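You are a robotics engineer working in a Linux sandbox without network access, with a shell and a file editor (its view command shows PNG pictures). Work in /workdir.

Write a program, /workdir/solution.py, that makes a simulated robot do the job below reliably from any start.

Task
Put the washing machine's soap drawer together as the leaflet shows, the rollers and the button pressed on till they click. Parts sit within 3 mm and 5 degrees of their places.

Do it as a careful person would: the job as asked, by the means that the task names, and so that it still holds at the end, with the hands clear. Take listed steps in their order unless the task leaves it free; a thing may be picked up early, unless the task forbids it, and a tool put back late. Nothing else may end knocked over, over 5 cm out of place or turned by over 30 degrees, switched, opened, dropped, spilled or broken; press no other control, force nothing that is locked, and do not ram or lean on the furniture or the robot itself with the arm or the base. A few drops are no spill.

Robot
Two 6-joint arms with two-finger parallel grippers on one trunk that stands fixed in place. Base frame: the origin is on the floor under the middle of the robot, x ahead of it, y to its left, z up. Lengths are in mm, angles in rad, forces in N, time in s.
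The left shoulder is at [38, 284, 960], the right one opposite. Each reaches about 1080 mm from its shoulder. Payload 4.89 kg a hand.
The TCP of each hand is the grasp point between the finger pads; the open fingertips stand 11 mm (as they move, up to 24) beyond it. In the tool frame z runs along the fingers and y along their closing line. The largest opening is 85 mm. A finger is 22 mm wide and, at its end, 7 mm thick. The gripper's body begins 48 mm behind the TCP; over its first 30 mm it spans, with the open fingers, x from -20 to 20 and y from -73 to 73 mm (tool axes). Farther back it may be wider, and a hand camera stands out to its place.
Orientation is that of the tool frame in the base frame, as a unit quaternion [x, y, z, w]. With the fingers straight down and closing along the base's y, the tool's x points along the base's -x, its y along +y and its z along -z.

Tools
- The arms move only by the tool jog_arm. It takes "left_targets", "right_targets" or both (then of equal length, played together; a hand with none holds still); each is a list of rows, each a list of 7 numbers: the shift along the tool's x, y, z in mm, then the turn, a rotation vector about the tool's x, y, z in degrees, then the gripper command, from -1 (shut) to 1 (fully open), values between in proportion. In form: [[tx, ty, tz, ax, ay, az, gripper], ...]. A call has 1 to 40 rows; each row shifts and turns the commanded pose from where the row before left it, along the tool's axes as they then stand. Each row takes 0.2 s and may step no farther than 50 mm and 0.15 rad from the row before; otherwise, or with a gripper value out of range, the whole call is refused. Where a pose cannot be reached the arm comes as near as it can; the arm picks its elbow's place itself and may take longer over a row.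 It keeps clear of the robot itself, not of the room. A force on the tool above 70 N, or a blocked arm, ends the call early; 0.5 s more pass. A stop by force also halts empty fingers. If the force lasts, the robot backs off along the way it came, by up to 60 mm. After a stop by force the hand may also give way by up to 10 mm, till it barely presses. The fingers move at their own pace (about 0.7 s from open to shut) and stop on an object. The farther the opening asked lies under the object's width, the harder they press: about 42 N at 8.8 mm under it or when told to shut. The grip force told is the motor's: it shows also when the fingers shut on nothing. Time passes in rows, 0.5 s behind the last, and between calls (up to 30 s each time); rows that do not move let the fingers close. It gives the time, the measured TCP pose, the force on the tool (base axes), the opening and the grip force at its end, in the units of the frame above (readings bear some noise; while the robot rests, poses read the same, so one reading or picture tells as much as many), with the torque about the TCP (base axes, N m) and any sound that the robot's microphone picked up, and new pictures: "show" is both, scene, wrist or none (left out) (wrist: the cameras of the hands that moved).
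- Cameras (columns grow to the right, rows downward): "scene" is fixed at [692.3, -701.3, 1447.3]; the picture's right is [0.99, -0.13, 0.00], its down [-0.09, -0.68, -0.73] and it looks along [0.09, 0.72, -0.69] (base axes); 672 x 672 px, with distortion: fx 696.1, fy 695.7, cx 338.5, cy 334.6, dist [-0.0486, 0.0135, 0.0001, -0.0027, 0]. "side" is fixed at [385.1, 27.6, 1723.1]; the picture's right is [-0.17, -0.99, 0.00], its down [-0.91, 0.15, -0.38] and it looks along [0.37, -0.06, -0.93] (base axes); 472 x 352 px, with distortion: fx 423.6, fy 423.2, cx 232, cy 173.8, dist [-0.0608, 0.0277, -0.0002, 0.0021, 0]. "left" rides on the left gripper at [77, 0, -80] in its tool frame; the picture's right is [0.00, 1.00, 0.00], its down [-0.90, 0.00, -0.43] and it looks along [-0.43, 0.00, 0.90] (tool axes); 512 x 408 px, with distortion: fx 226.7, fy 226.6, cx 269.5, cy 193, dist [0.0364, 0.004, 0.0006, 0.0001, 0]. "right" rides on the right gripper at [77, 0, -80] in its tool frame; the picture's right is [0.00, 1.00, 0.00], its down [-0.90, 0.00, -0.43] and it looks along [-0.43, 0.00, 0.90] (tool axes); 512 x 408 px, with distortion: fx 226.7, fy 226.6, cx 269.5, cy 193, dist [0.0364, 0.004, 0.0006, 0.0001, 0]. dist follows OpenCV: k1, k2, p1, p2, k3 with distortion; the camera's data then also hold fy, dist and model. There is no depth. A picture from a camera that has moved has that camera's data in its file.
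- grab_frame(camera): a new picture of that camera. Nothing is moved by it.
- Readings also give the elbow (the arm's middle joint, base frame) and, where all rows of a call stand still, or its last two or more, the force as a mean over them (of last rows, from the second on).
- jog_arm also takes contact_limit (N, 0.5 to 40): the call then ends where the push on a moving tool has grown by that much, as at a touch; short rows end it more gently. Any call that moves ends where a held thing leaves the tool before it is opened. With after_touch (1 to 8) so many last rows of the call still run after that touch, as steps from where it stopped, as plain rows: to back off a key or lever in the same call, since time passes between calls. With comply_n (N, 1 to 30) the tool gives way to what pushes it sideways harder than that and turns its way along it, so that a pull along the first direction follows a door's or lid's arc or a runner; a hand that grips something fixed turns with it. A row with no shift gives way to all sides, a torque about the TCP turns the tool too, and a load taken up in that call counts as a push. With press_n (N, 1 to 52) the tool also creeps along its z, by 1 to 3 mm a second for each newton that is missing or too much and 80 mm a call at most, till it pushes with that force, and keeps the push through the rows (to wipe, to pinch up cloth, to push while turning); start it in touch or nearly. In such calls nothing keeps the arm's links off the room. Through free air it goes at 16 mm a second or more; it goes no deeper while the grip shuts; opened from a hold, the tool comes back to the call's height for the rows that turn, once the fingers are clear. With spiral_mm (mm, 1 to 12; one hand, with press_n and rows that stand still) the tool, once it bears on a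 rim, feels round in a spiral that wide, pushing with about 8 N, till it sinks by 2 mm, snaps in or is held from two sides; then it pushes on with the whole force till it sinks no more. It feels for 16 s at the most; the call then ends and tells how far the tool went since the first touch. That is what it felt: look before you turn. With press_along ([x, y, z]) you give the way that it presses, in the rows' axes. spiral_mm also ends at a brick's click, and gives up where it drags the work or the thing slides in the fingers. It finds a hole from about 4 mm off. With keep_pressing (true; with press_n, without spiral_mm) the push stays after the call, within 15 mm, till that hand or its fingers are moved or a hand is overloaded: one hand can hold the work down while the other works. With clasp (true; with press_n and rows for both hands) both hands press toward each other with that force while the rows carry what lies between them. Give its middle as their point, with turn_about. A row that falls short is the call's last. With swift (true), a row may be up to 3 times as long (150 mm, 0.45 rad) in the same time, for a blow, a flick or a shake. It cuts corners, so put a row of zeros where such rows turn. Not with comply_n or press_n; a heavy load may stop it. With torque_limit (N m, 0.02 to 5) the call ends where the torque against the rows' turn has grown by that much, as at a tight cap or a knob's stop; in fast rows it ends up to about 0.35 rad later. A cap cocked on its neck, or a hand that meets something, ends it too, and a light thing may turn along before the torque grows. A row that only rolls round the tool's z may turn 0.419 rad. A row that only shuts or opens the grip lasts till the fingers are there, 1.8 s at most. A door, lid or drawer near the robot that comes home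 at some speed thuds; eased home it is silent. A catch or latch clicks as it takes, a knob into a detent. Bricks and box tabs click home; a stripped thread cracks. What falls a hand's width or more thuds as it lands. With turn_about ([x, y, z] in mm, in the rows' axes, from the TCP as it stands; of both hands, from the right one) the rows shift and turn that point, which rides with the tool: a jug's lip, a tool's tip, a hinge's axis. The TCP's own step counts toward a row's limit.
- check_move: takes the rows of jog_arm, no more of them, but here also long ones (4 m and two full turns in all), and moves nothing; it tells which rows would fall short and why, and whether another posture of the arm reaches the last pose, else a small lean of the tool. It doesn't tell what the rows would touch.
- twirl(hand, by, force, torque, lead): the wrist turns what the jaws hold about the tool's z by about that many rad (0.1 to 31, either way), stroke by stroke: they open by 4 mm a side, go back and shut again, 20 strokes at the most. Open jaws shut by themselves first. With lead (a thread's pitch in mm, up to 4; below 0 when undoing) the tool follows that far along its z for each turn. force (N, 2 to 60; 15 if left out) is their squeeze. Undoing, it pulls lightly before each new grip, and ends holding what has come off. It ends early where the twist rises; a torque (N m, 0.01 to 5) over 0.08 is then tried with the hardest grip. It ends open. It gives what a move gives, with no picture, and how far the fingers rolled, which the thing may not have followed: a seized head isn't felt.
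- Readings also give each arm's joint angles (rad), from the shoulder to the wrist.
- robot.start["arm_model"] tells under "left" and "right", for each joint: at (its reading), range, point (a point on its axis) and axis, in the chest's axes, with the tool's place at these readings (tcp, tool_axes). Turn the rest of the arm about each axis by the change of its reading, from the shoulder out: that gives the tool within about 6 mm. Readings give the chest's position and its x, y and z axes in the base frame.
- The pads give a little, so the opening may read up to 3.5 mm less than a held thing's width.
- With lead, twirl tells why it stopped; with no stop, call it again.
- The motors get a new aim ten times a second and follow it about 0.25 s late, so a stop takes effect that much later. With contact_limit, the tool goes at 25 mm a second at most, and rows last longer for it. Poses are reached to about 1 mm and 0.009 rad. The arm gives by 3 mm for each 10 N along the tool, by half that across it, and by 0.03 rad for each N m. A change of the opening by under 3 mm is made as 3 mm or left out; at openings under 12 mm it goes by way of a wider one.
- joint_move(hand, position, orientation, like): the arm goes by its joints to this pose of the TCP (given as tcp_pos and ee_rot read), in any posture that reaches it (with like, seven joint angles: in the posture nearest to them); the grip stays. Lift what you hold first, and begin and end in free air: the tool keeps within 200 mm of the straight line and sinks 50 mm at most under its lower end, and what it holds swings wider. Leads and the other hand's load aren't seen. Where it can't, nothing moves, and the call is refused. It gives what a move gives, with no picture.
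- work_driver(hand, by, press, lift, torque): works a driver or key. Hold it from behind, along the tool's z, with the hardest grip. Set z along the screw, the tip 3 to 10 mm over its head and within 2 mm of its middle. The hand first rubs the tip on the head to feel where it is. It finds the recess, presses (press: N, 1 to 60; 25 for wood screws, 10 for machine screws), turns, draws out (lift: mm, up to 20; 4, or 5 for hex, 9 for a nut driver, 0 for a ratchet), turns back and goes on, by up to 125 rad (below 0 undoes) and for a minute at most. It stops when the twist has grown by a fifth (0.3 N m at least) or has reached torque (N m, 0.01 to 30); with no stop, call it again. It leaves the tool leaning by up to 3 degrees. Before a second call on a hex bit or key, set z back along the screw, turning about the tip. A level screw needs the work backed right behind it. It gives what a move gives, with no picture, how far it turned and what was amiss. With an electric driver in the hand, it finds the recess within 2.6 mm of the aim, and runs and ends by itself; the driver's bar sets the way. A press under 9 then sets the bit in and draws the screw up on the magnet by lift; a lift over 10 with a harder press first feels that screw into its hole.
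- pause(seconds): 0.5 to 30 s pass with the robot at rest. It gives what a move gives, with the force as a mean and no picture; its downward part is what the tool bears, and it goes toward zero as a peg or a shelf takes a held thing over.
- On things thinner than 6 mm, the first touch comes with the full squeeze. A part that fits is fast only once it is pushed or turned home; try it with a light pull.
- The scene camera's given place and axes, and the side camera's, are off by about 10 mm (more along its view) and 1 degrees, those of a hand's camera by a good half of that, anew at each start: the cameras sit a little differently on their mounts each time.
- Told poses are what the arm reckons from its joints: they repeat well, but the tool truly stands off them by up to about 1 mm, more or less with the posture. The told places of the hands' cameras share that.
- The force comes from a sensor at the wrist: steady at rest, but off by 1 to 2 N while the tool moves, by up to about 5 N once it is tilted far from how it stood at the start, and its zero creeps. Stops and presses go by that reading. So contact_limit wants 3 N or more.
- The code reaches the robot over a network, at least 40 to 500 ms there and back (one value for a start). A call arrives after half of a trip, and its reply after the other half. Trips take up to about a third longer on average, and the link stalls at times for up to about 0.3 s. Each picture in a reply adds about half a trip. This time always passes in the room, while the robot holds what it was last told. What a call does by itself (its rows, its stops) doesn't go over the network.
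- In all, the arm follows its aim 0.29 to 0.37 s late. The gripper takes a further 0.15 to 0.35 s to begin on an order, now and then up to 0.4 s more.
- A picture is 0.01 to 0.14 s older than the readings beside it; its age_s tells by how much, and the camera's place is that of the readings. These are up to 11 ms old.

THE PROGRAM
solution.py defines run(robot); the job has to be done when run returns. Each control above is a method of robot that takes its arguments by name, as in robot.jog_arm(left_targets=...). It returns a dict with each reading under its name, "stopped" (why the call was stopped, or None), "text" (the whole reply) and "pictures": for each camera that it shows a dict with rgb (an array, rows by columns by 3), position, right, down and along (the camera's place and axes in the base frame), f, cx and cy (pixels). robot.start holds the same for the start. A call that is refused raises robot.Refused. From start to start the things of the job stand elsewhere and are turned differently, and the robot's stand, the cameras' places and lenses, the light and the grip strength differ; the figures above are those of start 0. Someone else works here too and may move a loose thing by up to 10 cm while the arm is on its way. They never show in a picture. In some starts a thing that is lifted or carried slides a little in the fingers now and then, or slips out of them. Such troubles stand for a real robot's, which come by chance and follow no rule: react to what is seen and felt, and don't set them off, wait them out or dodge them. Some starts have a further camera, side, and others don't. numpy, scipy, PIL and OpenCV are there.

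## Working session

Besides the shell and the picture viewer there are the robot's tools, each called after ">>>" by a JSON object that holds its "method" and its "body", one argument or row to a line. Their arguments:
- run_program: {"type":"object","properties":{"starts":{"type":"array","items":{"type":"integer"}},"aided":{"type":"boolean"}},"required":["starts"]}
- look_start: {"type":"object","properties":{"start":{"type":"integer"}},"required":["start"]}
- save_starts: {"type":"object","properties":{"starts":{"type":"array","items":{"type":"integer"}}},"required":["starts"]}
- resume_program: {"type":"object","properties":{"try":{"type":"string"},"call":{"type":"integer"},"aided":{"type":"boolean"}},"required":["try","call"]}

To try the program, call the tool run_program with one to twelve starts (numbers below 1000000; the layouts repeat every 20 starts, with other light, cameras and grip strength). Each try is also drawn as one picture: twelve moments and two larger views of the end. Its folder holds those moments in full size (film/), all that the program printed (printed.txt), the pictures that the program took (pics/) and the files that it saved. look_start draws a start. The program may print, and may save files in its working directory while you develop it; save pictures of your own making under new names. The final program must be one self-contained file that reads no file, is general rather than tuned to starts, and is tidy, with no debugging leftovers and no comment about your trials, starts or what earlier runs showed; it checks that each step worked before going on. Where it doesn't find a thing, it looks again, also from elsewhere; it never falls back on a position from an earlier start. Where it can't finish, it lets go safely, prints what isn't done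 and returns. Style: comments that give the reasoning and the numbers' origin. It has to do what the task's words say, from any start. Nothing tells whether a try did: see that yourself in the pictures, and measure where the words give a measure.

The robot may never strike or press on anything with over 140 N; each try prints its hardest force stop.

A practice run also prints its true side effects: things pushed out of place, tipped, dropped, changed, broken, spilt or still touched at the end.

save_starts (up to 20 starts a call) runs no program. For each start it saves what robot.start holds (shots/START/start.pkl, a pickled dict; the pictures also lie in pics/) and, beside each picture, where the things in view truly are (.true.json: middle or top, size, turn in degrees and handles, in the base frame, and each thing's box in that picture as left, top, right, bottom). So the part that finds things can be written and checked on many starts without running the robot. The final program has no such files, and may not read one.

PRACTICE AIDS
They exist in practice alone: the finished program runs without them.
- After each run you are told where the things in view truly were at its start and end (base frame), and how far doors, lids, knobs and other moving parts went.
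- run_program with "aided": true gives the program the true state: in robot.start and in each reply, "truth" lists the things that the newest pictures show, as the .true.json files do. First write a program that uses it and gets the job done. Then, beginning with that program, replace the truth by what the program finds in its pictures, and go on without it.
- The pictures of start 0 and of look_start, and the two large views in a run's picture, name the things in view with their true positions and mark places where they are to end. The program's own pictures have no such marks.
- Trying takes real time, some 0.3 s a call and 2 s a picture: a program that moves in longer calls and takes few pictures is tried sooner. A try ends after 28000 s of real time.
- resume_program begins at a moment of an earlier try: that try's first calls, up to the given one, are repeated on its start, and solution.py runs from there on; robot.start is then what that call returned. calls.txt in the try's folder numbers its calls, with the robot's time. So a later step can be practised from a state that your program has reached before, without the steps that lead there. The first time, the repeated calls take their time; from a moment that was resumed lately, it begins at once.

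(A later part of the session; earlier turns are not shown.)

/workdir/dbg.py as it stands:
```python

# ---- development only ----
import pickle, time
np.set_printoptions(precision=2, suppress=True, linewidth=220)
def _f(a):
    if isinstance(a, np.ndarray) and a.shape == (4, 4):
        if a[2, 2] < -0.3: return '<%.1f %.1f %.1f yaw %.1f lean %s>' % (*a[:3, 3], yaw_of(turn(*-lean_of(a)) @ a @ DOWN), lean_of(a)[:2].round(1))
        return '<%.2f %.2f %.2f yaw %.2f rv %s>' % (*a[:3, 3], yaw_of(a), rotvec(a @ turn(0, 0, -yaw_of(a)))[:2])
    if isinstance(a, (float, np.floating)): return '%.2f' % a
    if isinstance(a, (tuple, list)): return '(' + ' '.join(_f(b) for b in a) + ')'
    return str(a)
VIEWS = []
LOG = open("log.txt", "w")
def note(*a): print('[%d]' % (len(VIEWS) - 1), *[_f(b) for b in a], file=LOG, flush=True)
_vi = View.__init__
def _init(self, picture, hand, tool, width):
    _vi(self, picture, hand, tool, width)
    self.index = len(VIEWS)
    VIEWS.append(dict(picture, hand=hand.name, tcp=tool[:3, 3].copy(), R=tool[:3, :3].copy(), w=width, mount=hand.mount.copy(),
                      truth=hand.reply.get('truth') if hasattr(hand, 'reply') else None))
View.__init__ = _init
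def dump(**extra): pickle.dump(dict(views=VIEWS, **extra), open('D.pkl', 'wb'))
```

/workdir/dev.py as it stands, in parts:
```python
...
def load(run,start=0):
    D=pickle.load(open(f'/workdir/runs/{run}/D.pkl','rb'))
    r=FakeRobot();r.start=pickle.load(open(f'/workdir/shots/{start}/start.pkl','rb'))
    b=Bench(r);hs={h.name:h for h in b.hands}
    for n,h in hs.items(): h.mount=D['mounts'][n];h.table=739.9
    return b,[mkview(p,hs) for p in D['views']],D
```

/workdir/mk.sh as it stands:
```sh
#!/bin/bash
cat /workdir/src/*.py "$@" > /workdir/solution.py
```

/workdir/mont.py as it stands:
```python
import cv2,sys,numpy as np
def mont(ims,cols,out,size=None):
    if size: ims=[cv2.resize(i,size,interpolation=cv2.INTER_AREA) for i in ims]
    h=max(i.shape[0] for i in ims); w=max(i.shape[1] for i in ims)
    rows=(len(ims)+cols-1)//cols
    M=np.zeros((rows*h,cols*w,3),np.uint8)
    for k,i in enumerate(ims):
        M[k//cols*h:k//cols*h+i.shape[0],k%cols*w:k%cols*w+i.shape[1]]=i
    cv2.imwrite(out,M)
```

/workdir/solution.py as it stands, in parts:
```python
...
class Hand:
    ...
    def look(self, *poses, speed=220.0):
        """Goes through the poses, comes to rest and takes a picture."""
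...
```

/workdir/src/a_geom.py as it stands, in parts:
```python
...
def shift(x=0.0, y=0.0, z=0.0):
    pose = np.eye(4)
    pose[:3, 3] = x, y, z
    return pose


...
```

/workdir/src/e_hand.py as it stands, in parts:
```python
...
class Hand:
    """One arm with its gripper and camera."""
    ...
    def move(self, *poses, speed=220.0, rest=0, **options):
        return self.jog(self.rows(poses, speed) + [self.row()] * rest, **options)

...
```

```bash
cd /workdir; cut -c1-260 runs/007_start12/log.txt
```

```text
[12] calib left [0.69 0.03 0.47 0.33 0.26 0.25 0.42 0.07 0.16] <729.06 17.87 739.63 yaw -0.98 rv [0. 0.]> <-1.52 -6.13 12.16 yaw -0.01 rv [-0.22 -0.38]>
[25] calib right [0.22 0.42 0.58 0.3  0.26 0.18 0.77 0.15 0.14] <729.41 17.80 739.66 yaw -0.99 rv [0. 0.]> <1.92 5.95 5.57 yaw -0.05 rv [-0.06 -0.33]>
[25] find pink insert ((0.95 0.95 0.95 1420 <806.69 309.53 744.19 yaw 4.24 rv [-0. -0.]>) (0.52 0.52 0.79 1454 <801.09 303.09 744.85 yaw 94.33 rv [-0.02 -0.01]>))
[25] find blue insert ((0.91 0.91 0.97 1883 <813.42 219.85 743.95 yaw 4.20 rv [-0.01 -0.  ]>) (0.56 0.56 0.89 1705 <814.09 212.75 744.22 yaw 2.72 rv [-7.08 -0.81]>))
[25] find panel ((0.79 0.79 0.98 1427 <820.75 -224.15 743.94 yaw 7.67 rv [ 0.01 -0.01]>) (0.78 0.78 0.98 1427 <820.75 -224.11 743.94 yaw 7.67 rv [ 0.01 -0.01]>))
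[25] find flap ((0.80 0.80 0.84 717 <759.42 -283.23 743.63 yaw 7.72 rv [-0. -0.]>) (0.44 0.44 0.58 660 <755.92 -275.40 741.75 yaw -0.32 rv [-6.58  2.64]>))
[25] find pink cover ((0.84 0.84 0.93 803 <730.19 322.70 743.95 yaw 85.93 rv [ 0. -0.]>) (0.44 0.44 0.80 771 <722.00 323.49 743.40 yaw 85.74 rv [-0. -0.]>))
[25] find blue cover ((0.90 0.90 0.96 818 <725.63 213.43 743.83 yaw 4.13 rv [-0.  0.]>) (0.46 0.46 0.78 866 <731.90 207.93 743.88 yaw 94.05 rv [-0.01  0.  ]>))
[25] find button ((0.77 0.77 0.69 276 <693.11 -241.34 743.98 yaw -0.16 rv [-0. -0.]>) (0.00 0.44 0.00 293 <698.58 -301.64 741.28 yaw 1.15 rv [-0.  0.]>))
[25] find comb ((0.52 0.52 0.91 188 <571.73 -193.18 737.74 yaw -0.04 rv [-0.  0.]>) (0.51 0.51 0.85 187 <571.56 -175.17 738.07 yaw 0.42 rv [-0.    0.01]>))
[25] find pink insert's tube ((0.82 0.82 0.99 385 <655.96 208.68 743.63 yaw -0.64 rv [-0. -0.]>) (0.79 0.79 0.98 354 <649.23 298.31 743.82 yaw -3.73 rv [0. 0.]>))
[25] find blue insert's tube ((0.79 0.79 0.98 354 <649.23 298.31 743.82 yaw -3.73 rv [0. 0.]>) (0.52 0.52 0.91 560 <993.65 137.04 738.75 yaw 0.88 rv [1.1 3.4]>))
[25] find left roller ((0.75 0.75 0.79 348 <685.03 -182.03 743.61 yaw 0.60 rv [-0.  0.]>) (0.73 0.73 0.78 300 <701.21 -300.96 743.62 yaw -0.82 rv [-0.  0.]>))
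[25] find right roller ((0.73 0.73 0.78 300 <701.21 -300.96 743.62 yaw -0.82 rv [-0.  0.]>) (0.47 0.47 0.56 414 <1008.06 138.43 747.46 yaw 0.47 rv [ 9.62 -8.5 ]>))
[25] ===== pink insert left 1.28 <-0.0 0.0 55.8 yaw 0.0 lean [ 0. -0.]>
[26] pick pink insert 0.98 248 <807.09 309.37 743.79 yaw 4.20 rv [-0. -0.]>
[27] pick pink insert 0.97 576 <807.09 309.56 743.73 yaw 4.16 rv [-0.   -0.02]>
[27] down None [ 0.03  0.14 -0.33  0.11  0.25 -0.26] [-0.1  0.3  0. ]
[27] gripped 44.10 40.40 [0.4 0.9 0.2]
[28] lifted None None [ 0.   0.3 -0.5]
[28] held 0.94 302 0.98 [-0.37 -0.06  0.19 -0.07 -0.09 -0.22] 44.10
[29] held 0.96 301 1.00 [ 0.17  0.56  0.05  0.13 -0.07  0.  ] 44.10
[29] shell 0.97 509 [-0.56  0.18 -0.14 -0.01  0.01  0.02]
[30] held 0.99 301 1.00 [ 0.01 -0.18 -0.29  0.1   0.09 -0.07] 44.10
[30] shell 0.97 406 [ 0.17 -0.25  0.35  0.02 -0.01 -0.01]
[30] lowered stopped in row 8 (left hand): the force on the tool changed by as much as was asked; the commanded pose now lies on the row's line, as far along as the tool got <0.33 0.14 19.58 yaw 0.02 rv [-0.16  0.04]> [ 0.6  0.4 -0.8] 
[31] held 0.95 300 1.00 [-0.03  0.31 -0.41 -0.01  0.53  0.11] 44.10
[31] shell 0.97 394 [ 0.06  0.11 -0.14  0.02 -0.05 -0.  ]
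[33] shell 0.87 1230 [-0.2  -0.03 -0.01  0.02  0.02 -0.06]
[33] verify pink insert 0.46 446 <-2.12 -2.43 1.38 yaw 0.22 rv [-4.3   1.25]>
[33] ===== blue insert left 1.29 <-0.0 0.0 55.8 yaw 0.0 lean [ 0. -0.]>
[34] pick blue insert 0.96 250 <813.64 219.43 743.42 yaw 4.16 rv [-0.01 -0.01]>
[35] pick blue insert 0.95 578 <813.64 219.69 743.98 yaw 4.13 rv [-0.   -0.04]>
[35] down None [ 0.4  -0.09  0.02  0.01 -0.08 -0.12] [0.  0.8 0.7]
[35] gripped 44.10 40.70 [0.3 1.  0.9]
[36] lifted None None [-0.6  0.3 -0.2]
[36] held 0.99 301 0.98 [ 0.08  0.42  1.16  0.13 -0.24 -0.12] 44.10
[37] held 0.99 301 0.98 [ 0.17  0.12  0.07 -0.03 -0.07 -0.12] 44.10
[37] shell 0.96 441 [-0.36  0.39 -0.58 -0.    0.14  0.07]
[38] held 0.99 301 0.98 [-0.13 -0.08 -0.15 -0.07  0.18 -0.  ] 44.10
[38] shell 0.74 466 [ 0.22 -0.31  0.71 -0.04 -0.05 -0.  ]
[38] lowered stopped in row 9 (left hand): the force on the tool changed by as much as was asked; the commanded pose now lies on the row's line, as far along as the tool got <1.15 -0.27 16.12 yaw 0.07 rv [0.2  0.04]> [-0.7  0.5 -0.4] 
[39] held 0.94 301 0.97 [ 0.2  -0.07  0.06 -0.   -0.09  0.04] 44.10
[39] shell 0.71 441 [-1.11  0.66 -0.18 -0.03 -0.06 -0.04]
[41] shell 0.77 1289 [ 0.2  -0.23  0.06  0.06 -0.   -0.02]
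[41] verify blue insert 0.50 438 <-1.01 -1.94 -2.62 yaw -0.01 rv [-2.07  0.34]>
[41] ===== pink insert's tube left 0.87 <-0.0 0.0 70.5 yaw 0.0 lean [ 0. -0.]>
[42] pick pink insert's tube 0.78 115 <655.70 207.87 744.77 yaw -0.86 rv [-0.   -0.01]>
[43] pick pink insert's tube 0.79 253 <655.76 207.95 744.21 yaw -3.90 rv [-0.   -0.01]>
[43] down None [ 0.36  0.45 -0.48 -0.13 -0.44  0.  ] [0.1 0.  0.2]
[43] gripped 15.70 41.60 [ 0.2 -0.2  0.4]
[44] lifted None None [ 0.   0.6 -0.3]
[44] held 0.76 85 0.87 [ 0.98  0.51  0.36  0.07 -0.24  0.03] 15.70
[45] held 0.73 85 0.84 [-0.08 -0.2   0.11  0.03 -0.11  0.01] 15.70
[45] shell 0.81 539 [-0.26  0.12  0.11 -0.07  0.04  0.04]
[45] host pink insert 0.40 231 <33.27 -2.67 5.39 yaw -1.97 rv [-4.23  1.41]>
[46] held 0.78 87 0.85 [-0.    0.02  0.04  0.01  0.09  0.01] 15.70
[46] shell 0.91 446 [ 0.03  0.17 -0.03 -0.02  0.04 -0.05]
[46] host pink insert 0.43 218 <34.02 -1.64 5.33 yaw -0.30 rv [-4.28  1.29]>
[46] lowered stopped in row 4 (left hand): the force on the tool changed by as much as was asked; the commanded pose now lies on the row's line, as far along as the tool got <0.76 -3.60 44.31 yaw -0.21 rv [ 0.17 -0.33]> [-0.2  0.1  1.7] 
[47] held 0.79 87 0.80 [ 0.05  0.17 -0.08 -0.22 -0.07  0.01] 15.70
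[47] shell 0.89 438 [-0.11 -0.1  -0.06 -0.03  0.05  0.02]
[49] shell 0.84 1096 [ 0.15 -0.05 -0.23  0.02 -0.06 -0.  ]
[49] verify pink insert's tube 0.37 181 <0.52 -2.23 -7.49 yaw -0.02 rv [-2.29  1.19]>
[49] ===== blue insert's tube left 0.87 <-0.0 0.0 70.5 yaw 0.0 lean [ 0. -0.]>
[50] pick blue insert's tube 0.74 117 <648.73 298.14 744.86 yaw -3.67 rv [0. 0.]>
[51] pick blue insert's tube 0.81 255 <649.02 298.20 744.23 yaw 1.11 rv [ 0. -0.]>
[51] down None [-0.41 -0.49 -0.1   0.23  0.01  0.04] [-0.3  0.7  0.2]
[51] gripped 16.10 44.80 [-0.1  1.   0.3]
[52] lifted None None [-0.5  0.4 -0.3]
[52] held 0.77 83 0.81 [-0.03  0.89  0.44  0.89 -0.78  0.03] 16.10
[53] held 0.79 86 0.83 [-0.16  0.22  0.   -0.05  0.28  0.  ] 16.10
[53] shell 0.92 549 [-0.07  0.48  0.51 -0.   -0.02  0.03]
[53] host blue insert 0.50 224 <-51.31 -1.93 1.46 yaw -1.92 rv [-2.05  0.41]>
[54] held 0.73 84 0.75 [ 0.68 -0.27  0.02 -0.01 -1.22  0.  ] 16.10
[54] shell 0.93 496 [-0.41 -0.59 -0.52  0.02  0.18  0.04]
[54] host blue insert 0.49 205 <-50.33 -1.47 1.44 yaw -2.39 rv [-2.04  0.43]>
[54] lowered stopped in row 11 (left hand): the force on the tool changed by as much as was asked; the commanded pose now lies on the row's line, as far along as the tool got <0.13 -0.88 21.19 yaw 0.03 rv [ 0.18 -0.05]> [0.6 0.4 0.3] 
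[55] held 0.64 84 0.39 [ 0.01  0.26 -0.24  0.01 -0.37  0.  ] 16.10
[55] shell 0.95 461 [-0.97 -0.56 -0.07  0.02 -0.16  0.11]
[57] shell 0.80 1285 [-0.29  0.11  0.24 -0.   -0.08 -0.01]
[57] verify blue insert's tube 0.47 203 <2.89 0.79 4.32 yaw 0.12 rv [ 1.14 -2.52]>
[57] ===== pink cover left 3.00 <-0.0 0.0 27.8 yaw 0.0 lean [ 0. -0.]>
[58] pick pink cover 0.99 146 <730.58 322.21 743.85 yaw 85.89 rv [ 0.01 -0.  ]>
[59] pick pink cover 0.99 311 <730.42 322.06 744.38 yaw 85.90 rv [ 0.01 -0.  ]>
[59] down None [ 0.18  0.55 -0.38 -0.17  0.17 -0.11] [-0.2  0.7  0.4]
[59] gripped 44.10 41.50 [-0.5  0.5  0.2]
[60] lifted None None [-0.2  0.5 -0.5]
[60] held 0.99 142 0.86 [ 0.05  0.39  0.08  0.21  0.28 -0.22] 44.10
[61] held 0.95 140 0.99 [ 0.46  0.05  0.4   0.02 -0.3   0.  ] 44.10
[61] shell 0.81 372 [ 0.11 -2.06 -0.13  0.02  0.05 -0.14]
[61] host pink insert 0.34 114 <33.61 -2.10 5.34 yaw -0.33 rv [-4.29  1.29]>
[62] held 0.99 140 1.00 [ 0.03 -0.26 -0.01 -0.01 -0.05 -0.07] 44.10
[62] shell 0.80 363 [-0.1  -0.    0.06  0.04 -0.01 -0.03]
[62] host pink insert 0.52 98 <34.34 -2.46 5.38 yaw 1.57 rv [-4.33  1.15]>
[62] lowered stopped in row 6 (left hand): the force on the tool changed by as much as was asked; the commanded pose now lies on the row's line, as far along as the tool got <0.31 -2.05 24.28 yaw -0.25 rv [-0.28  0.16]> [1.1 0.7 2.4] 
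[63] held 0.82 143 1.00 [-1.55  0.44 -0.33 -0.03  2.73  0.11] 44.10
[63] shell 0.81 370 [-0.13  0.14  0.03 -0.02  0.02  0.  ]
[65] shell 0.77 1035 [-0.2  -0.16 -0.24 -0.01 -0.06 -0.03]
[65] verify pink cover 0.37 262 <-1.69 2.40 3.58 yaw -1.38 rv [ 1.45 -0.46]>
[65] ===== blue cover left 2.53 <-0.0 0.0 27.8 yaw 0.0 lean [ 0. -0.]>
[66] pick blue cover 0.90 146 <726.03 213.67 743.00 yaw 4.25 rv [-0.  0.]>
[67] pick blue cover 0.94 311 <725.79 213.53 743.74 yaw 4.29 rv [-0. -0.]>
[67] down None [-0.09 -0.93 -0.13 -0.    0.12  0.41] [-0.3  0.5  0.1]
[67] gripped 44.10 40.50 [-0.5  0.6  0.9]
[68] lifted None None [ 0.   0.7 -0.5]
[68] held 0.99 140 0.92 [-0.23  0.44  0.08 -0.02 -0.25 -0.09] 44.10
[69] held 0.94 140 0.96 [ 0.23 -0.23  0.03  0.02 -0.21 -0.09] 44.10
[69] shell 0.78 437 [-0.02  0.02  0.46 -0.01  0.05  0.  ]
[69] host blue insert 0.40 110 <-51.48 -2.61 1.50 yaw -1.89 rv [-2.05  0.41]>
[70] held 0.96 140 0.95 [-0.16  0.3   0.03 -0.04  0.13  0.05] 44.10
[70] shell 0.80 416 [ 0.23  0.17 -0.18 -0.01  0.01  0.01]
[70] host blue insert 0.37 106 <-50.82 -2.24 1.43 yaw -2.15 rv [-2.05  0.42]>
[70] lowered stopped in row 6 (left hand): the force on the tool changed by as much as was asked; the commanded pose now lies on the row's line, as far along as the tool got <0.26 -0.76 25.48 yaw -0.01 rv [-0.18 -0.08]> [-0.1  0.5  0.1] 
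[71] held 0.96 140 0.95 [ 0.48 -0.15 -0.62 -0.01 -1.31  0.01] 44.10
[71] shell 0.80 399 [-0.06 -0.02  0.2  -0.03 -0.02  0.  ]
[73] shell 0.75 1180 [-0.06 -0.28 -0.1   0.06 -0.01  0.04]
[73] verify blue cover 0.34 259 <-0.47 -0.23 4.93 yaw 3.19 rv [-0.41  4.16]>
[73] ===== comb left 1.06 <-0.0 0.0 60.8 yaw -90.0 lean [-0. -0.]>
[74] pick comb 0.16 53 <572.14 -194.06 738.56 yaw -0.01 rv [-0.    0.01]>
```

View /workdir/runs/007_start12/film.png

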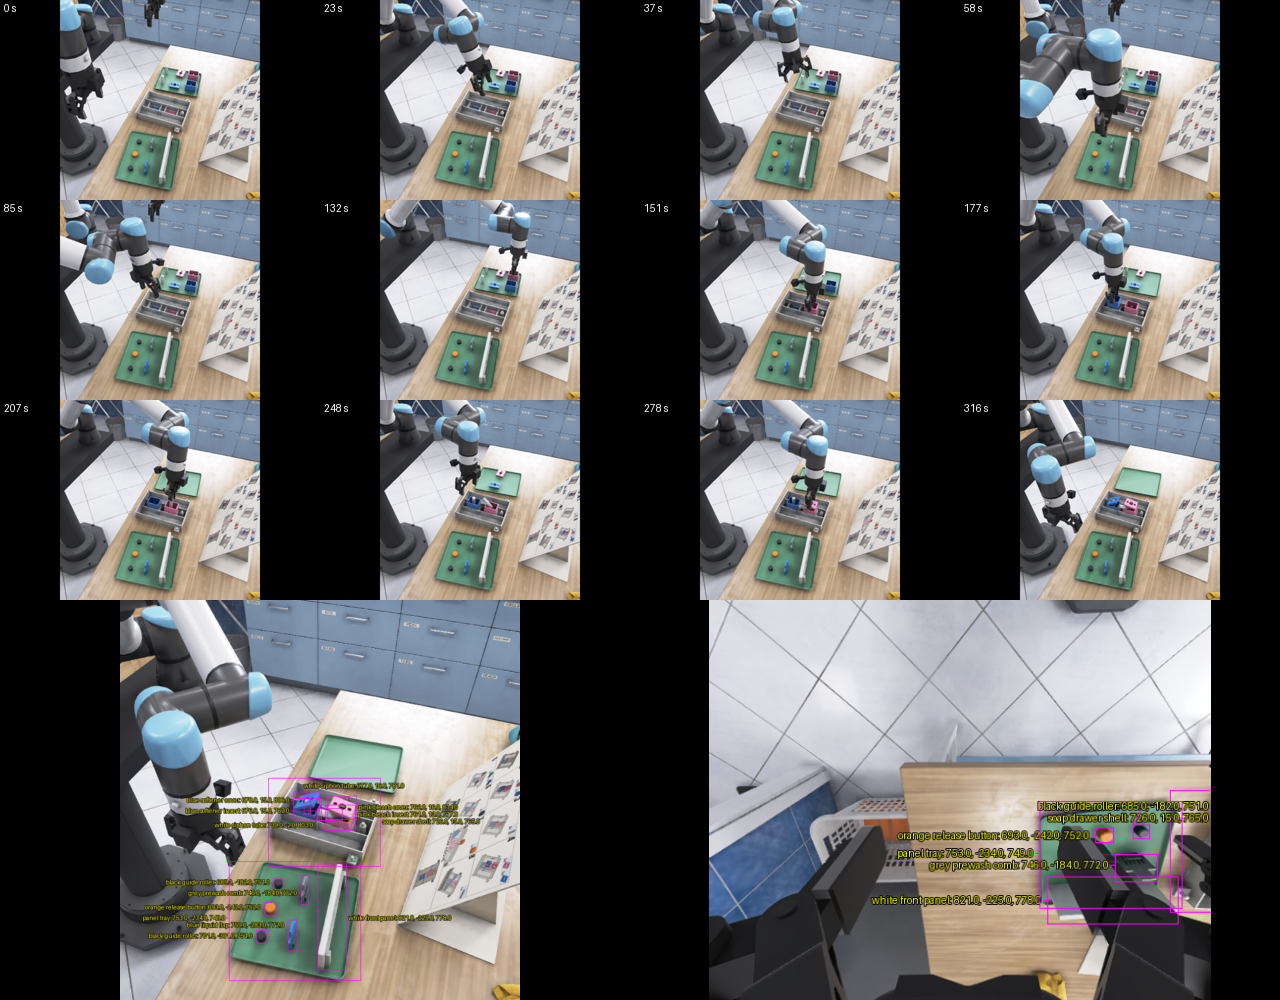

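```bash
cd /workdir && cat > sv.py <<'EOF'
import sys,pickle,cv2,numpy as np
from mont import mont
D=pickle.load(open(f'/workdir/runs/{sys.argv[1]}/D.pkl','rb'));ks=list(map(int,sys.argv[3:]));s=float(sys.argv[2])
ims=[cv2.putText(cv2.resize(np.ascontiguousarray(D['views'][k]['rgb'][::-1,::-1,::-1]),None,fx=s,fy=s,interpolation=cv2.INTER_CUBIC),str(k),(5,30),0,1,(0,0,255),2) for k in ks]
mont(ims,max(1,min(len(ks),int(2000/(512*s)))),'/workdir/v/a.png')
EOF
python sv.py 007_start12 1.3 30 31 32 33 39 40; grep -n "contact_limit" runs/007_start12/calls.txt | head -5 | cut -c1-400
```

```text
(no output)
```

View /workdir/v/a.png

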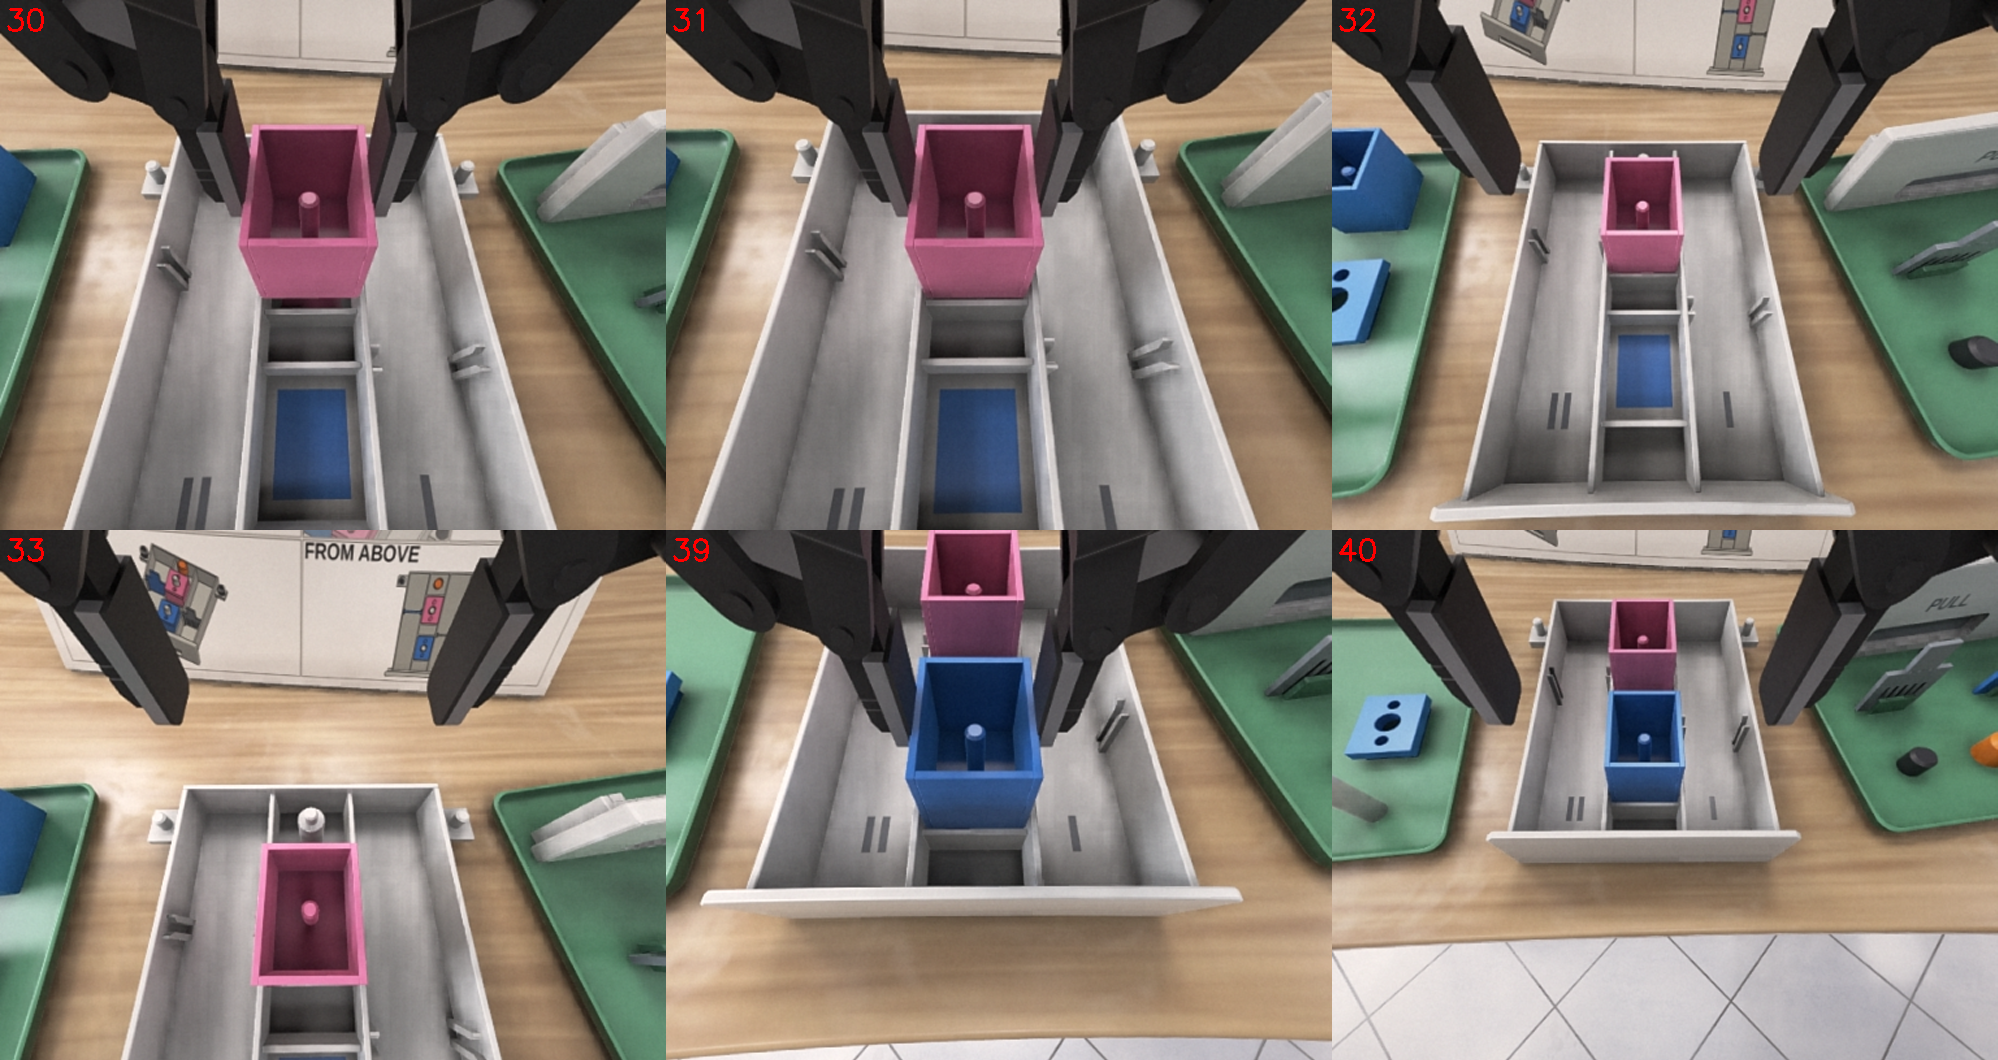

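```bash
cd /workdir && sed -n 28,45p runs/007_start12/calls.txt | cut -c1-300; cat > exp4.py <<'EOF'
def run(robot):
    print(list(robot.start.keys()))
    if 'arm_model' not in robot.start:
        s=pickle.load(open('/workdir/shots/12/start.pkl','rb'));robot.start['arm_model']=s['arm_model']
    h=Hand(robot,'left');h.opening=34
    print(_f(h.tool))
    for k in range(14):
        h.move(shift(z=-2)@h.aim,speed=10,rest=3);print(k,_f(h.aim),_f(h.tool),h.force,h.torque,h.reply['stopped'])
        if h.force[2]>45: break
    print(h.reply['text'])
EOF
./mk.sh dbg.py exp4.py
```

```text
28 94.8 s jog_arm
29 124.5 s jog_arm
30 127.8 s jog_arm
31 129.8 s jog_arm
32 131.9 s jog_arm
33 133.7 s jog_arm
34 135.7 s jog_arm
35 137.1 s jog_arm
36 138.6 s jog_arm
37 141.6 s jog_arm
38 143.8 s jog_arm
39 145.4 s jog_arm
40 147.8 s jog_arm
41 148.9 s jog_arm
42 150.9 s jog_arm
43 152.5 s jog_arm
44 154.5 s jog_arm
45 156.5 s jog_arm
```

>>> {"method": "resume_program", "body": {
  "try": "007_start12",
  "call": 39
}}

```text
start 12: the program ran to its end; ended at 170 s after 14 calls; force stops 0; side effects: soap bleach is still touched; picture: runs/008_start12/film.png
truly, at the start (base frame, mm): soap drawer shell middle [729.0, 17.0, 765.0], turned -91.0 degrees; blue softener insert middle [814.0, 219.0, 766.0], turned -86.0 degrees; white siphon tube middle [656.0, 208.0, 774.0], turned -86.0 degrees; blue softener cover middle [726.0, 213.0, 750.0], turned -86.0 degrees; pink bleach insert middle [807.0, 309.0, 766.0], turned -86.0 degrees; white siphon tube middle [650.0, 298.0, 774.0], turned -86.0 degrees; pink bleach cover middle [731.0, 322.0, 750.0], turned -4.0 degrees; blue liquid flap middle [759.0, -283.0, 772.0], turned -82.0 degrees; grey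 prewash comb middle [746.0, -184.0, 772.0], turned -82.0 degrees; white front panel middle [821.0, -225.0, 778.0], turned -82.0 degrees; black guide roller middle [685.0, -182.0, 751.0], turned -82.0 degrees; black guide roller middle [701.0, -301.0, 751.0], turned -82.0 degrees; orange release button middle [693.0, -242.0, 752.0], turned -82.0 degrees; panel tray middle [753.0, -234.0, 749.0], turned -82.0 degrees; cup tray middle [737.0, 259.0, 746.0], turned -86.0 degrees
truly, at the end (base frame, mm): soap drawer shell middle [729.0, 17.0, 765.0], turned -91.0 degrees; blue softener insert middle [814.0, 219.0, 766.0], turned -86.0 degrees; white siphon tube middle [656.0, 208.0, 774.0], turned -86.0 degrees; blue softener cover middle [726.0, 213.0, 750.0], turned -86.0 degrees; pink bleach insert middle [766.0, 17.0, 782.0], turned -91.0 degrees; white siphon tube middle [650.0, 298.0, 774.0], turned -86.0 degrees; pink bleach cover middle [731.0, 322.0, 750.0], turned -4.0 degrees; blue liquid flap middle [759.0, -283.0, 772.0], turned -82.0 degrees; grey prewash comb middle [746.0, -184.0, 772.0], turned -82.0 degrees; white front panel middle [821.0, -225.0, 778.0], turned -82.0 degrees; black guide roller middle [685.0, -182.0, 751.0], turned -82.0 degrees; black guide roller middle [701.0, -301.0, 751.0], turned -82.0 degrees; orange release button middle [693.0, -242.0, 752.0], turned -82.0 degrees; cup tray middle [737.0, 259.0, 746.0], turned -86.0 degrees; panel tray middle [753.0, -234.0, 749.0], turned -82.0 degrees; soap drawer leaflet middle [1061.0, 13.0, 873.0], turned -96.0 degrees
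 lean [0.  0.1]> <765.0 17.4 829.2 yaw -1.3 lean [0.  0.1]> [0.1 0.7 0.2] [-0.08  0.02  0.02] None
2 <765.4 17.6 827.2 yaw -1.3 lean [0.  0.1]> <765.2 17.5 827.1 yaw -1.3 lean [0.  0.1]> [-0.4  0.3  0.8] [-0.03 -0.03  0.02] None
3 <765.4 17.6 825.2 yaw -1.3 lean [0.  0.1]> <765.1 17.5 825.2 yaw -1.3 lean [0.  0.1]> [0.  0.8 0.2] [-0.1   0.01  0.01] None
4 <765.4 17.6 823.2 yaw -1.3 lean [0.  0.1]> <765.3 17.3 823.1 yaw -1.3 lean [0.  0.1]> [-0.1  0.4  0.2] [-0.04  0.    0.01] None
5 <765.4 17.6 821.2 yaw -1.3 lean [0.  0.1]> <765.2 17.4 821.9 yaw -1.3 lean [0.  0.1]> [0.2 0.3 0.4] [-0.03  0.03  0.01] None
6 <765.4 17.6 819.2 yaw -1.3 lean [0.  0.1]> <765.2 17.2 820.0 yaw -1.3 lean [0.  0.1]> [0.  0.8 0. ] [-0.11  0.01  0.01] None
7 <765.4 17.6 817.2 yaw -1.3 lean [0.  0.1]> <765.3 17.2 819.7 yaw -1.3 lean [0.  0.1]> [-0.7  1.2  3.8] [-0.1  0.   0. ] None
8 <765.4 17.6 815.2 yaw -1.3 lean [0.  0.1]> <765.3 17.2 819.7 yaw -1.3 lean [0.  0.1]> [-1.9  1.6  7.7] [-0.04  0.07  0.02] None
9 <765.4 17.6 813.2 yaw -1.3 lean [0.  0.1]> <765.6 17.2 818.6 yaw -1.3 lean [ 0. -0.]> [-1.6  0.9  9.5] [-0.01  0.03  0.01] None
10 <765.4 17.6 811.2 yaw -1.3 lean [0.  0.1]> <765.5 16.8 816.9 yaw -1.1 lean [-0.  -0.2]> [0.  0.9 9.5] [ 0.02 -0.04  0.  ] None
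11 <765.4 17.6 809.2 yaw -1.3 lean [0.  0.1]> <765.7 16.7 816.6 yaw -1.1 lean [ 0. -0.]> [-3.   1.9 12.9] [ 0.02 -0.02  0.03] None
12 <765.7 16.8 816.6 yaw -1.1 lean [-0.1  0. ]> <765.7 16.8 816.6 yaw -1.1 lean [-0.1  0. ]> [-2.7  0.  16.9] [ 0.01  0.11 -0.01] None
13 <765.7 16.8 814.6 yaw -1.1 lean [-0.1  0. ]> <765.9 16.5 814.9 yaw -1.1 lean [ 0.2 -0.3]> [-1.1  0.7 18.7] [-0.01  0.07  0.02] None
clock: 170.3
left_tcp_pos: [765.9, 16.5, 814.9]
left_ee_rot: [0.01, 1.0, 0.002, 0.003]
left_force: [-1.1, 0.7, 18.7]
left_mean force: [-2.19, 0.87, 19.14]
left_torque: [-0.01, 0.07, 0.02]
left_grip_width: 44.1
left_gripper_force: 40.5
left_joint angles: [0.356, 0.935, 0.0, 1.045, 1.983, 1.576, 0.333]
left_elbow: [377.9, 295.0, 1212.0]
right_tcp_pos: [518.4, -470.1, 999.1]
right_ee_rot: [0.002, 1.0, -0.001, 0.001]
right_force: [0.6, 0.6, -0.2]
right_mean force: [0.51, 0.52, -0.26]
right_torque: [-0.07, 0.08, 0.01]
right_grip_width: 85.0
right_gripper_force: 0.1
right_joint angles: [-0.403, -0.056, 0.0, 2.002, 1.948, 1.571, -0.4]
right_elbow: [41.1, -404.0, 1384.0]
left joints allow a turn about the tool's z of: [3.316, -2.618]
chest position: [-0.4, 0.1, 960.0]
chest axes: [[1.0, 0.0, 0.0005], [0.0, 1.0, 0.0], [-0.0005, 0.0, 1.0]]
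```

```bash
cd /workdir && cat > exp4.py <<'EOF'
def run(robot):
    if 'arm_model' not in robot.start:
        print('no model');s=pickle.load(open('/workdir/shots/12/start.pkl','rb'));robot.start['arm_model']=s['arm_model']
    h=Hand(robot,'left');h.opening=34
    T=shift(z=823.5-h.tool[2,3])@h.tool;h.move(T,speed=20)
    for dx,dy in ((0,0),(-.7,0),(.7,0),(-1.4,0),(1.4,0),(0,.7),(0,-.7),(0,0)):
        h.move(shift(dx,dy)@T,speed=20,rest=1);a=h.tool[:3,3].copy()
        s=h.move(shift(dx,dy,-22)@T,speed=8,contact_limit=4);print(dx,dy,a,_f(h.tool),h.force,bool(s))
        h.move(shift(z=823.5-h.aim[2,3])@h.aim,speed=20)
    h.move(T)
    for k in range(16):
        h.move(shift(z=-2.5)@h.aim,speed=12,rest=1);print(k,h.aim[2,3].round(1),_f(h.tool),h.force,h.torque,h.reply['stopped'])
        if h.force[2]>50: break
    h.look()
EOF
./mk.sh dbg.py exp4.py; sed -i 's/> 8$/> 25/' solution.py; grep -n "astray =" solution.py
```

```text
685:            astray = np.linalg.norm(self.tool[:3, 3] - self.aim[:3, 3]) > 25
```

>>> {"method": "resume_program", "body": {
  "try": "007_start12",
  "call": 39
}}

```text
start 12: the program ran to its end; ended at 212 s after 43 calls; force stops 0; side effects: soap bleach is still touched; picture: runs/009_start12/film.png
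truly, at the start (base frame, mm): soap drawer shell middle [729.0, 17.0, 765.0], turned -91.0 degrees; blue softener insert middle [814.0, 219.0, 766.0], turned -86.0 degrees; white siphon tube middle [656.0, 208.0, 774.0], turned -86.0 degrees; blue softener cover middle [726.0, 213.0, 750.0], turned -86.0 degrees; pink bleach insert middle [807.0, 309.0, 766.0], turned -86.0 degrees; white siphon tube middle [650.0, 298.0, 774.0], turned -86.0 degrees; pink bleach cover middle [731.0, 322.0, 750.0], turned -4.0 degrees; blue liquid flap middle [759.0, -283.0, 772.0], turned -82.0 degrees; grey prewash comb middle [746.0, -184.0, 772.0], turned -82.0 degrees; white front panel middle [821.0, -225.0, 778.0], turned -82.0 degrees; black guide roller middle [685.0, -182.0, 751.0], turned -82.0 degrees; black guide roller middle [701.0, -301.0, 751.0], turned -82.0 degrees; orange release button middle [693.0, -242.0, 752.0], turned -82.0 degrees; panel tray middle [753.0, -234.0, 749.0], turned -82.0 degrees; cup tray middle [737.0, 259.0, 746.0], turned -86.0 degrees
truly, at the end (base frame, mm): soap drawer shell middle [729.0, 17.0, 765.0], turned -91.0 degrees; blue softener insert middle [814.0, 219.0, 766.0], turned -86.0 degrees; white siphon tube middle [656.0, 208.0, 774.0], turned -86.0 degrees; blue softener cover middle [726.0, 213.0, 750.0], turned -86.0 degrees; pink bleach insert middle [766.0, 16.0, 766.0], turned -91.0 degrees; white siphon tube middle [650.0, 298.0, 774.0], turned -86.0 degrees; pink bleach cover middle [731.0, 322.0, 750.0], turned -4.0 degrees; blue liquid flap middle [759.0, -283.0, 772.0], turned -82.0 degrees; grey prewash comb middle [746.0, -184.0, 772.0], turned -82.0 degrees; white front panel middle [821.0, -225.0, 778.0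], turned -82.0 degrees; black guide roller middle [685.0, -182.0, 751.0], turned -82.0 degrees; black guide roller middle [701.0, -301.0, 751.0], turned -82.0 degrees; orange release button middle [693.0, -242.0, 752.0], turned -82.0 degrees; cup tray middle [737.0, 259.0, 746.0], turned -86.0 degrees; panel tray middle [753.0, -234.0, 749.0], turned -82.0 degrees; soap drawer leaflet middle [1061.0, 13.0, 873.0], turned -96.0 degrees
0 0 [765.3  17.6 823.8] <765.4 17.4 819.5 yaw -1.3 lean [0.  0.1]> [-0.1  0.7  1.4] True
-0.7 0 [764.5  17.  822.5] <764.8 17.0 819.4 yaw -1.1 lean [-0.1  0. ]> [ 0.   0.6 -0.6] True
0.7 0 [765.5  18.  822.5] <766.0 18.0 819.4 yaw -1.3 lean [0.3 0.1]> [-0.5  0.6 -0.9] True
-1.4 0 [764.2  17.1 822.3] <763.3 17.2 819.3 yaw -1.1 lean [-0.2  0.2]> [-0.1 -0.4  0.2] True
1.4 0 [767.6  18.5 822.8] <767.1 17.9 819.5 yaw -1.6 lean [0.1 0.1]> [-0.2  1.1  0.3] True
0 0.7 [765.3  18.2 822.2] <765.7 18.0 819.5 yaw -1.3 lean [ 0.2 -0. ]> [-0.4  0.8  0.1] True
0 -0.7 [764.9  17.6 822.5] <765.2 17.6 819.7 yaw -1.1 lean [0.1 0.1]> [-0.6  1.1  0.8] True
0 0 [765.6  17.3 822.4] <765.8 17.4 819.4 yaw -1.1 lean [0.1 0.2]> [-0.3  0.5 -0.8] True
0 821.0 <765.0 16.8 821.0 yaw -1.0 lean [-0.3 -0.2]> [ 0.2  0.6 -2.4] [-0.04  0.    0.04] None
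1 818.5 <764.5 17.3 819.5 yaw -1.1 lean [-0.5 -0.1]> [-0.4 -0.2  2.4] [-0.05  0.1   0.03] None
2 816.0 <764.6 17.2 819.5 yaw -1.1 lean [-0.3 -0.1]> [-1.4  0.7  6.3] [-0.02  0.06  0.02] None
3 813.5 <764.8 17.3 819.0 yaw -1.1 lean [-0.3 -0.2]> [-1.9  0.9  9.1] [0.01 0.03 0.01] None
4 811.0 <765.2 17.1 816.4 yaw -1.1 lean [-0.3 -0.3]> [-2.4  0.7  9.7] [ 0.02 -0.12  0.05] None
5 808.5 <765.2 17.0 816.3 yaw -1.1 lean [-0.3 -0.3]> [-4.   1.7 13.1] [ 0.08 -0.03  0.02] None
6 806.0 <765.3 17.0 816.3 yaw -1.1 lean [-0.3 -0.2]> [-5.1  2.1 18.6] [0.11 0.11 0.03] None
7 803.5 <765.4 17.0 815.3 yaw -1.0 lean [-0.5 -0.3]> [-4.1  0.2 20.5] [0.05 0.21 0.08] None
8 801.0 <765.8 16.7 813.5 yaw -1.0 lean [-0.3 -0.2]> [-5.   1.8 22.2] [0.08 0.29 0.14] None
9 798.5 <765.7 16.8 813.4 yaw -1.0 lean [-0.5 -0.3]> [-5.4  1.  26.8] [0.06 0.3  0.14] None
10 796.0 <765.6 16.8 811.0 yaw -1.0 lean [-0.6 -0.3]> [-5.4  0.5 26.6] [0.07 0.27 0.14] None
11 793.5 <765.8 16.9 808.7 yaw -1.0 lean [-0.6 -0.3]> [-4.5  1.  26.8] [-0.02  0.36  0.14] None
12 791.0 <765.6 16.8 805.8 yaw -1.0 lean [-0.6 -0.3]> [-4.2  1.  26.5] [-0.03  0.32  0.11] None
13 788.5 <765.7 16.6 803.9 yaw -1.0 lean [-0.6 -0.3]> [-5.   1.1 27.5] [-0.05  0.21  0.11] None
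14 786.0 <765.7 16.6 800.8 yaw -1.0 lean [-0.6 -0.3]> [-4.3  1.8 26.8] [-0.17  0.28  0.12] None
15 783.5 <765.6 16.6 799.5 yaw -1.0 lean [-0.5 -0.5]> [-5.   1.5 28.9] [0.   0.29 0.12] None
```

```bash
cd /workdir && cat runs/009_start12/printed.txt
```

```text
0 0 [765.3  17.6 823.8] <765.4 17.4 819.5 yaw -1.3 lean [0.  0.1]> [-0.1  0.7  1.4] True
-0.7 0 [764.5  17.  822.5] <764.8 17.0 819.4 yaw -1.1 lean [-0.1  0. ]> [ 0.   0.6 -0.6] True
0.7 0 [765.5  18.  822.5] <766.0 18.0 819.4 yaw -1.3 lean [0.3 0.1]> [-0.5  0.6 -0.9] True
-1.4 0 [764.2  17.1 822.3] <763.3 17.2 819.3 yaw -1.1 lean [-0.2  0.2]> [-0.1 -0.4  0.2] True
1.4 0 [767.6  18.5 822.8] <767.1 17.9 819.5 yaw -1.6 lean [0.1 0.1]> [-0.2  1.1  0.3] True
0 0.7 [765.3  18.2 822.2] <765.7 18.0 819.5 yaw -1.3 lean [ 0.2 -0. ]> [-0.4  0.8  0.1] True
0 -0.7 [764.9  17.6 822.5] <765.2 17.6 819.7 yaw -1.1 lean [0.1 0.1]> [-0.6  1.1  0.8] True
0 0 [765.6  17.3 822.4] <765.8 17.4 819.4 yaw -1.1 lean [0.1 0.2]> [-0.3  0.5 -0.8] True
0 821.0 <765.0 16.8 821.0 yaw -1.0 lean [-0.3 -0.2]> [ 0.2  0.6 -2.4] [-0.04  0.    0.04] None
1 818.5 <764.5 17.3 819.5 yaw -1.1 lean [-0.5 -0.1]> [-0.4 -0.2  2.4] [-0.05  0.1   0.03] None
2 816.0 <764.6 17.2 819.5 yaw -1.1 lean [-0.3 -0.1]> [-1.4  0.7  6.3] [-0.02  0.06  0.02] None
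3 813.5 <764.8 17.3 819.0 yaw -1.1 lean [-0.3 -0.2]> [-1.9  0.9  9.1] [0.01 0.03 0.01] None
4 811.0 <765.2 17.1 816.4 yaw -1.1 lean [-0.3 -0.3]> [-2.4  0.7  9.7] [ 0.02 -0.12  0.05] None
5 808.5 <765.2 17.0 816.3 yaw -1.1 lean [-0.3 -0.3]> [-4.   1.7 13.1] [ 0.08 -0.03  0.02] None
6 806.0 <765.3 17.0 816.3 yaw -1.1 lean [-0.3 -0.2]> [-5.1  2.1 18.6] [0.11 0.11 0.03] None
7 803.5 <765.4 17.0 815.3 yaw -1.0 lean [-0.5 -0.3]> [-4.1  0.2 20.5] [0.05 0.21 0.08] None
8 801.0 <765.8 16.7 813.5 yaw -1.0 lean [-0.3 -0.2]> [-5.   1.8 22.2] [0.08 0.29 0.14] None
9 798.5 <765.7 16.8 813.4 yaw -1.0 lean [-0.5 -0.3]> [-5.4  1.  26.8] [0.06 0.3  0.14] None
10 796.0 <765.6 16.8 811.0 yaw -1.0 lean [-0.6 -0.3]> [-5.4  0.5 26.6] [0.07 0.27 0.14] None
11 793.5 <765.8 16.9 808.7 yaw -1.0 lean [-0.6 -0.3]> [-4.5  1.  26.8] [-0.02  0.36  0.14] None
12 791.0 <765.6 16.8 805.8 yaw -1.0 lean [-0.6 -0.3]> [-4.2  1.  26.5] [-0.03  0.32  0.11] None
13 788.5 <765.7 16.6 803.9 yaw -1.0 lean [-0.6 -0.3]> [-5.   1.1 27.5] [-0.05  0.21  0.11] None
14 786.0 <765.7 16.6 800.8 yaw -1.0 lean [-0.6 -0.3]> [-4.3  1.8 26.8] [-0.17  0.28  0.12] None
15 783.5 <765.6 16.6 799.5 yaw -1.0 lean [-0.5 -0.5]> [-5.   1.5 28.9] [0.   0.29 0.12] None
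```

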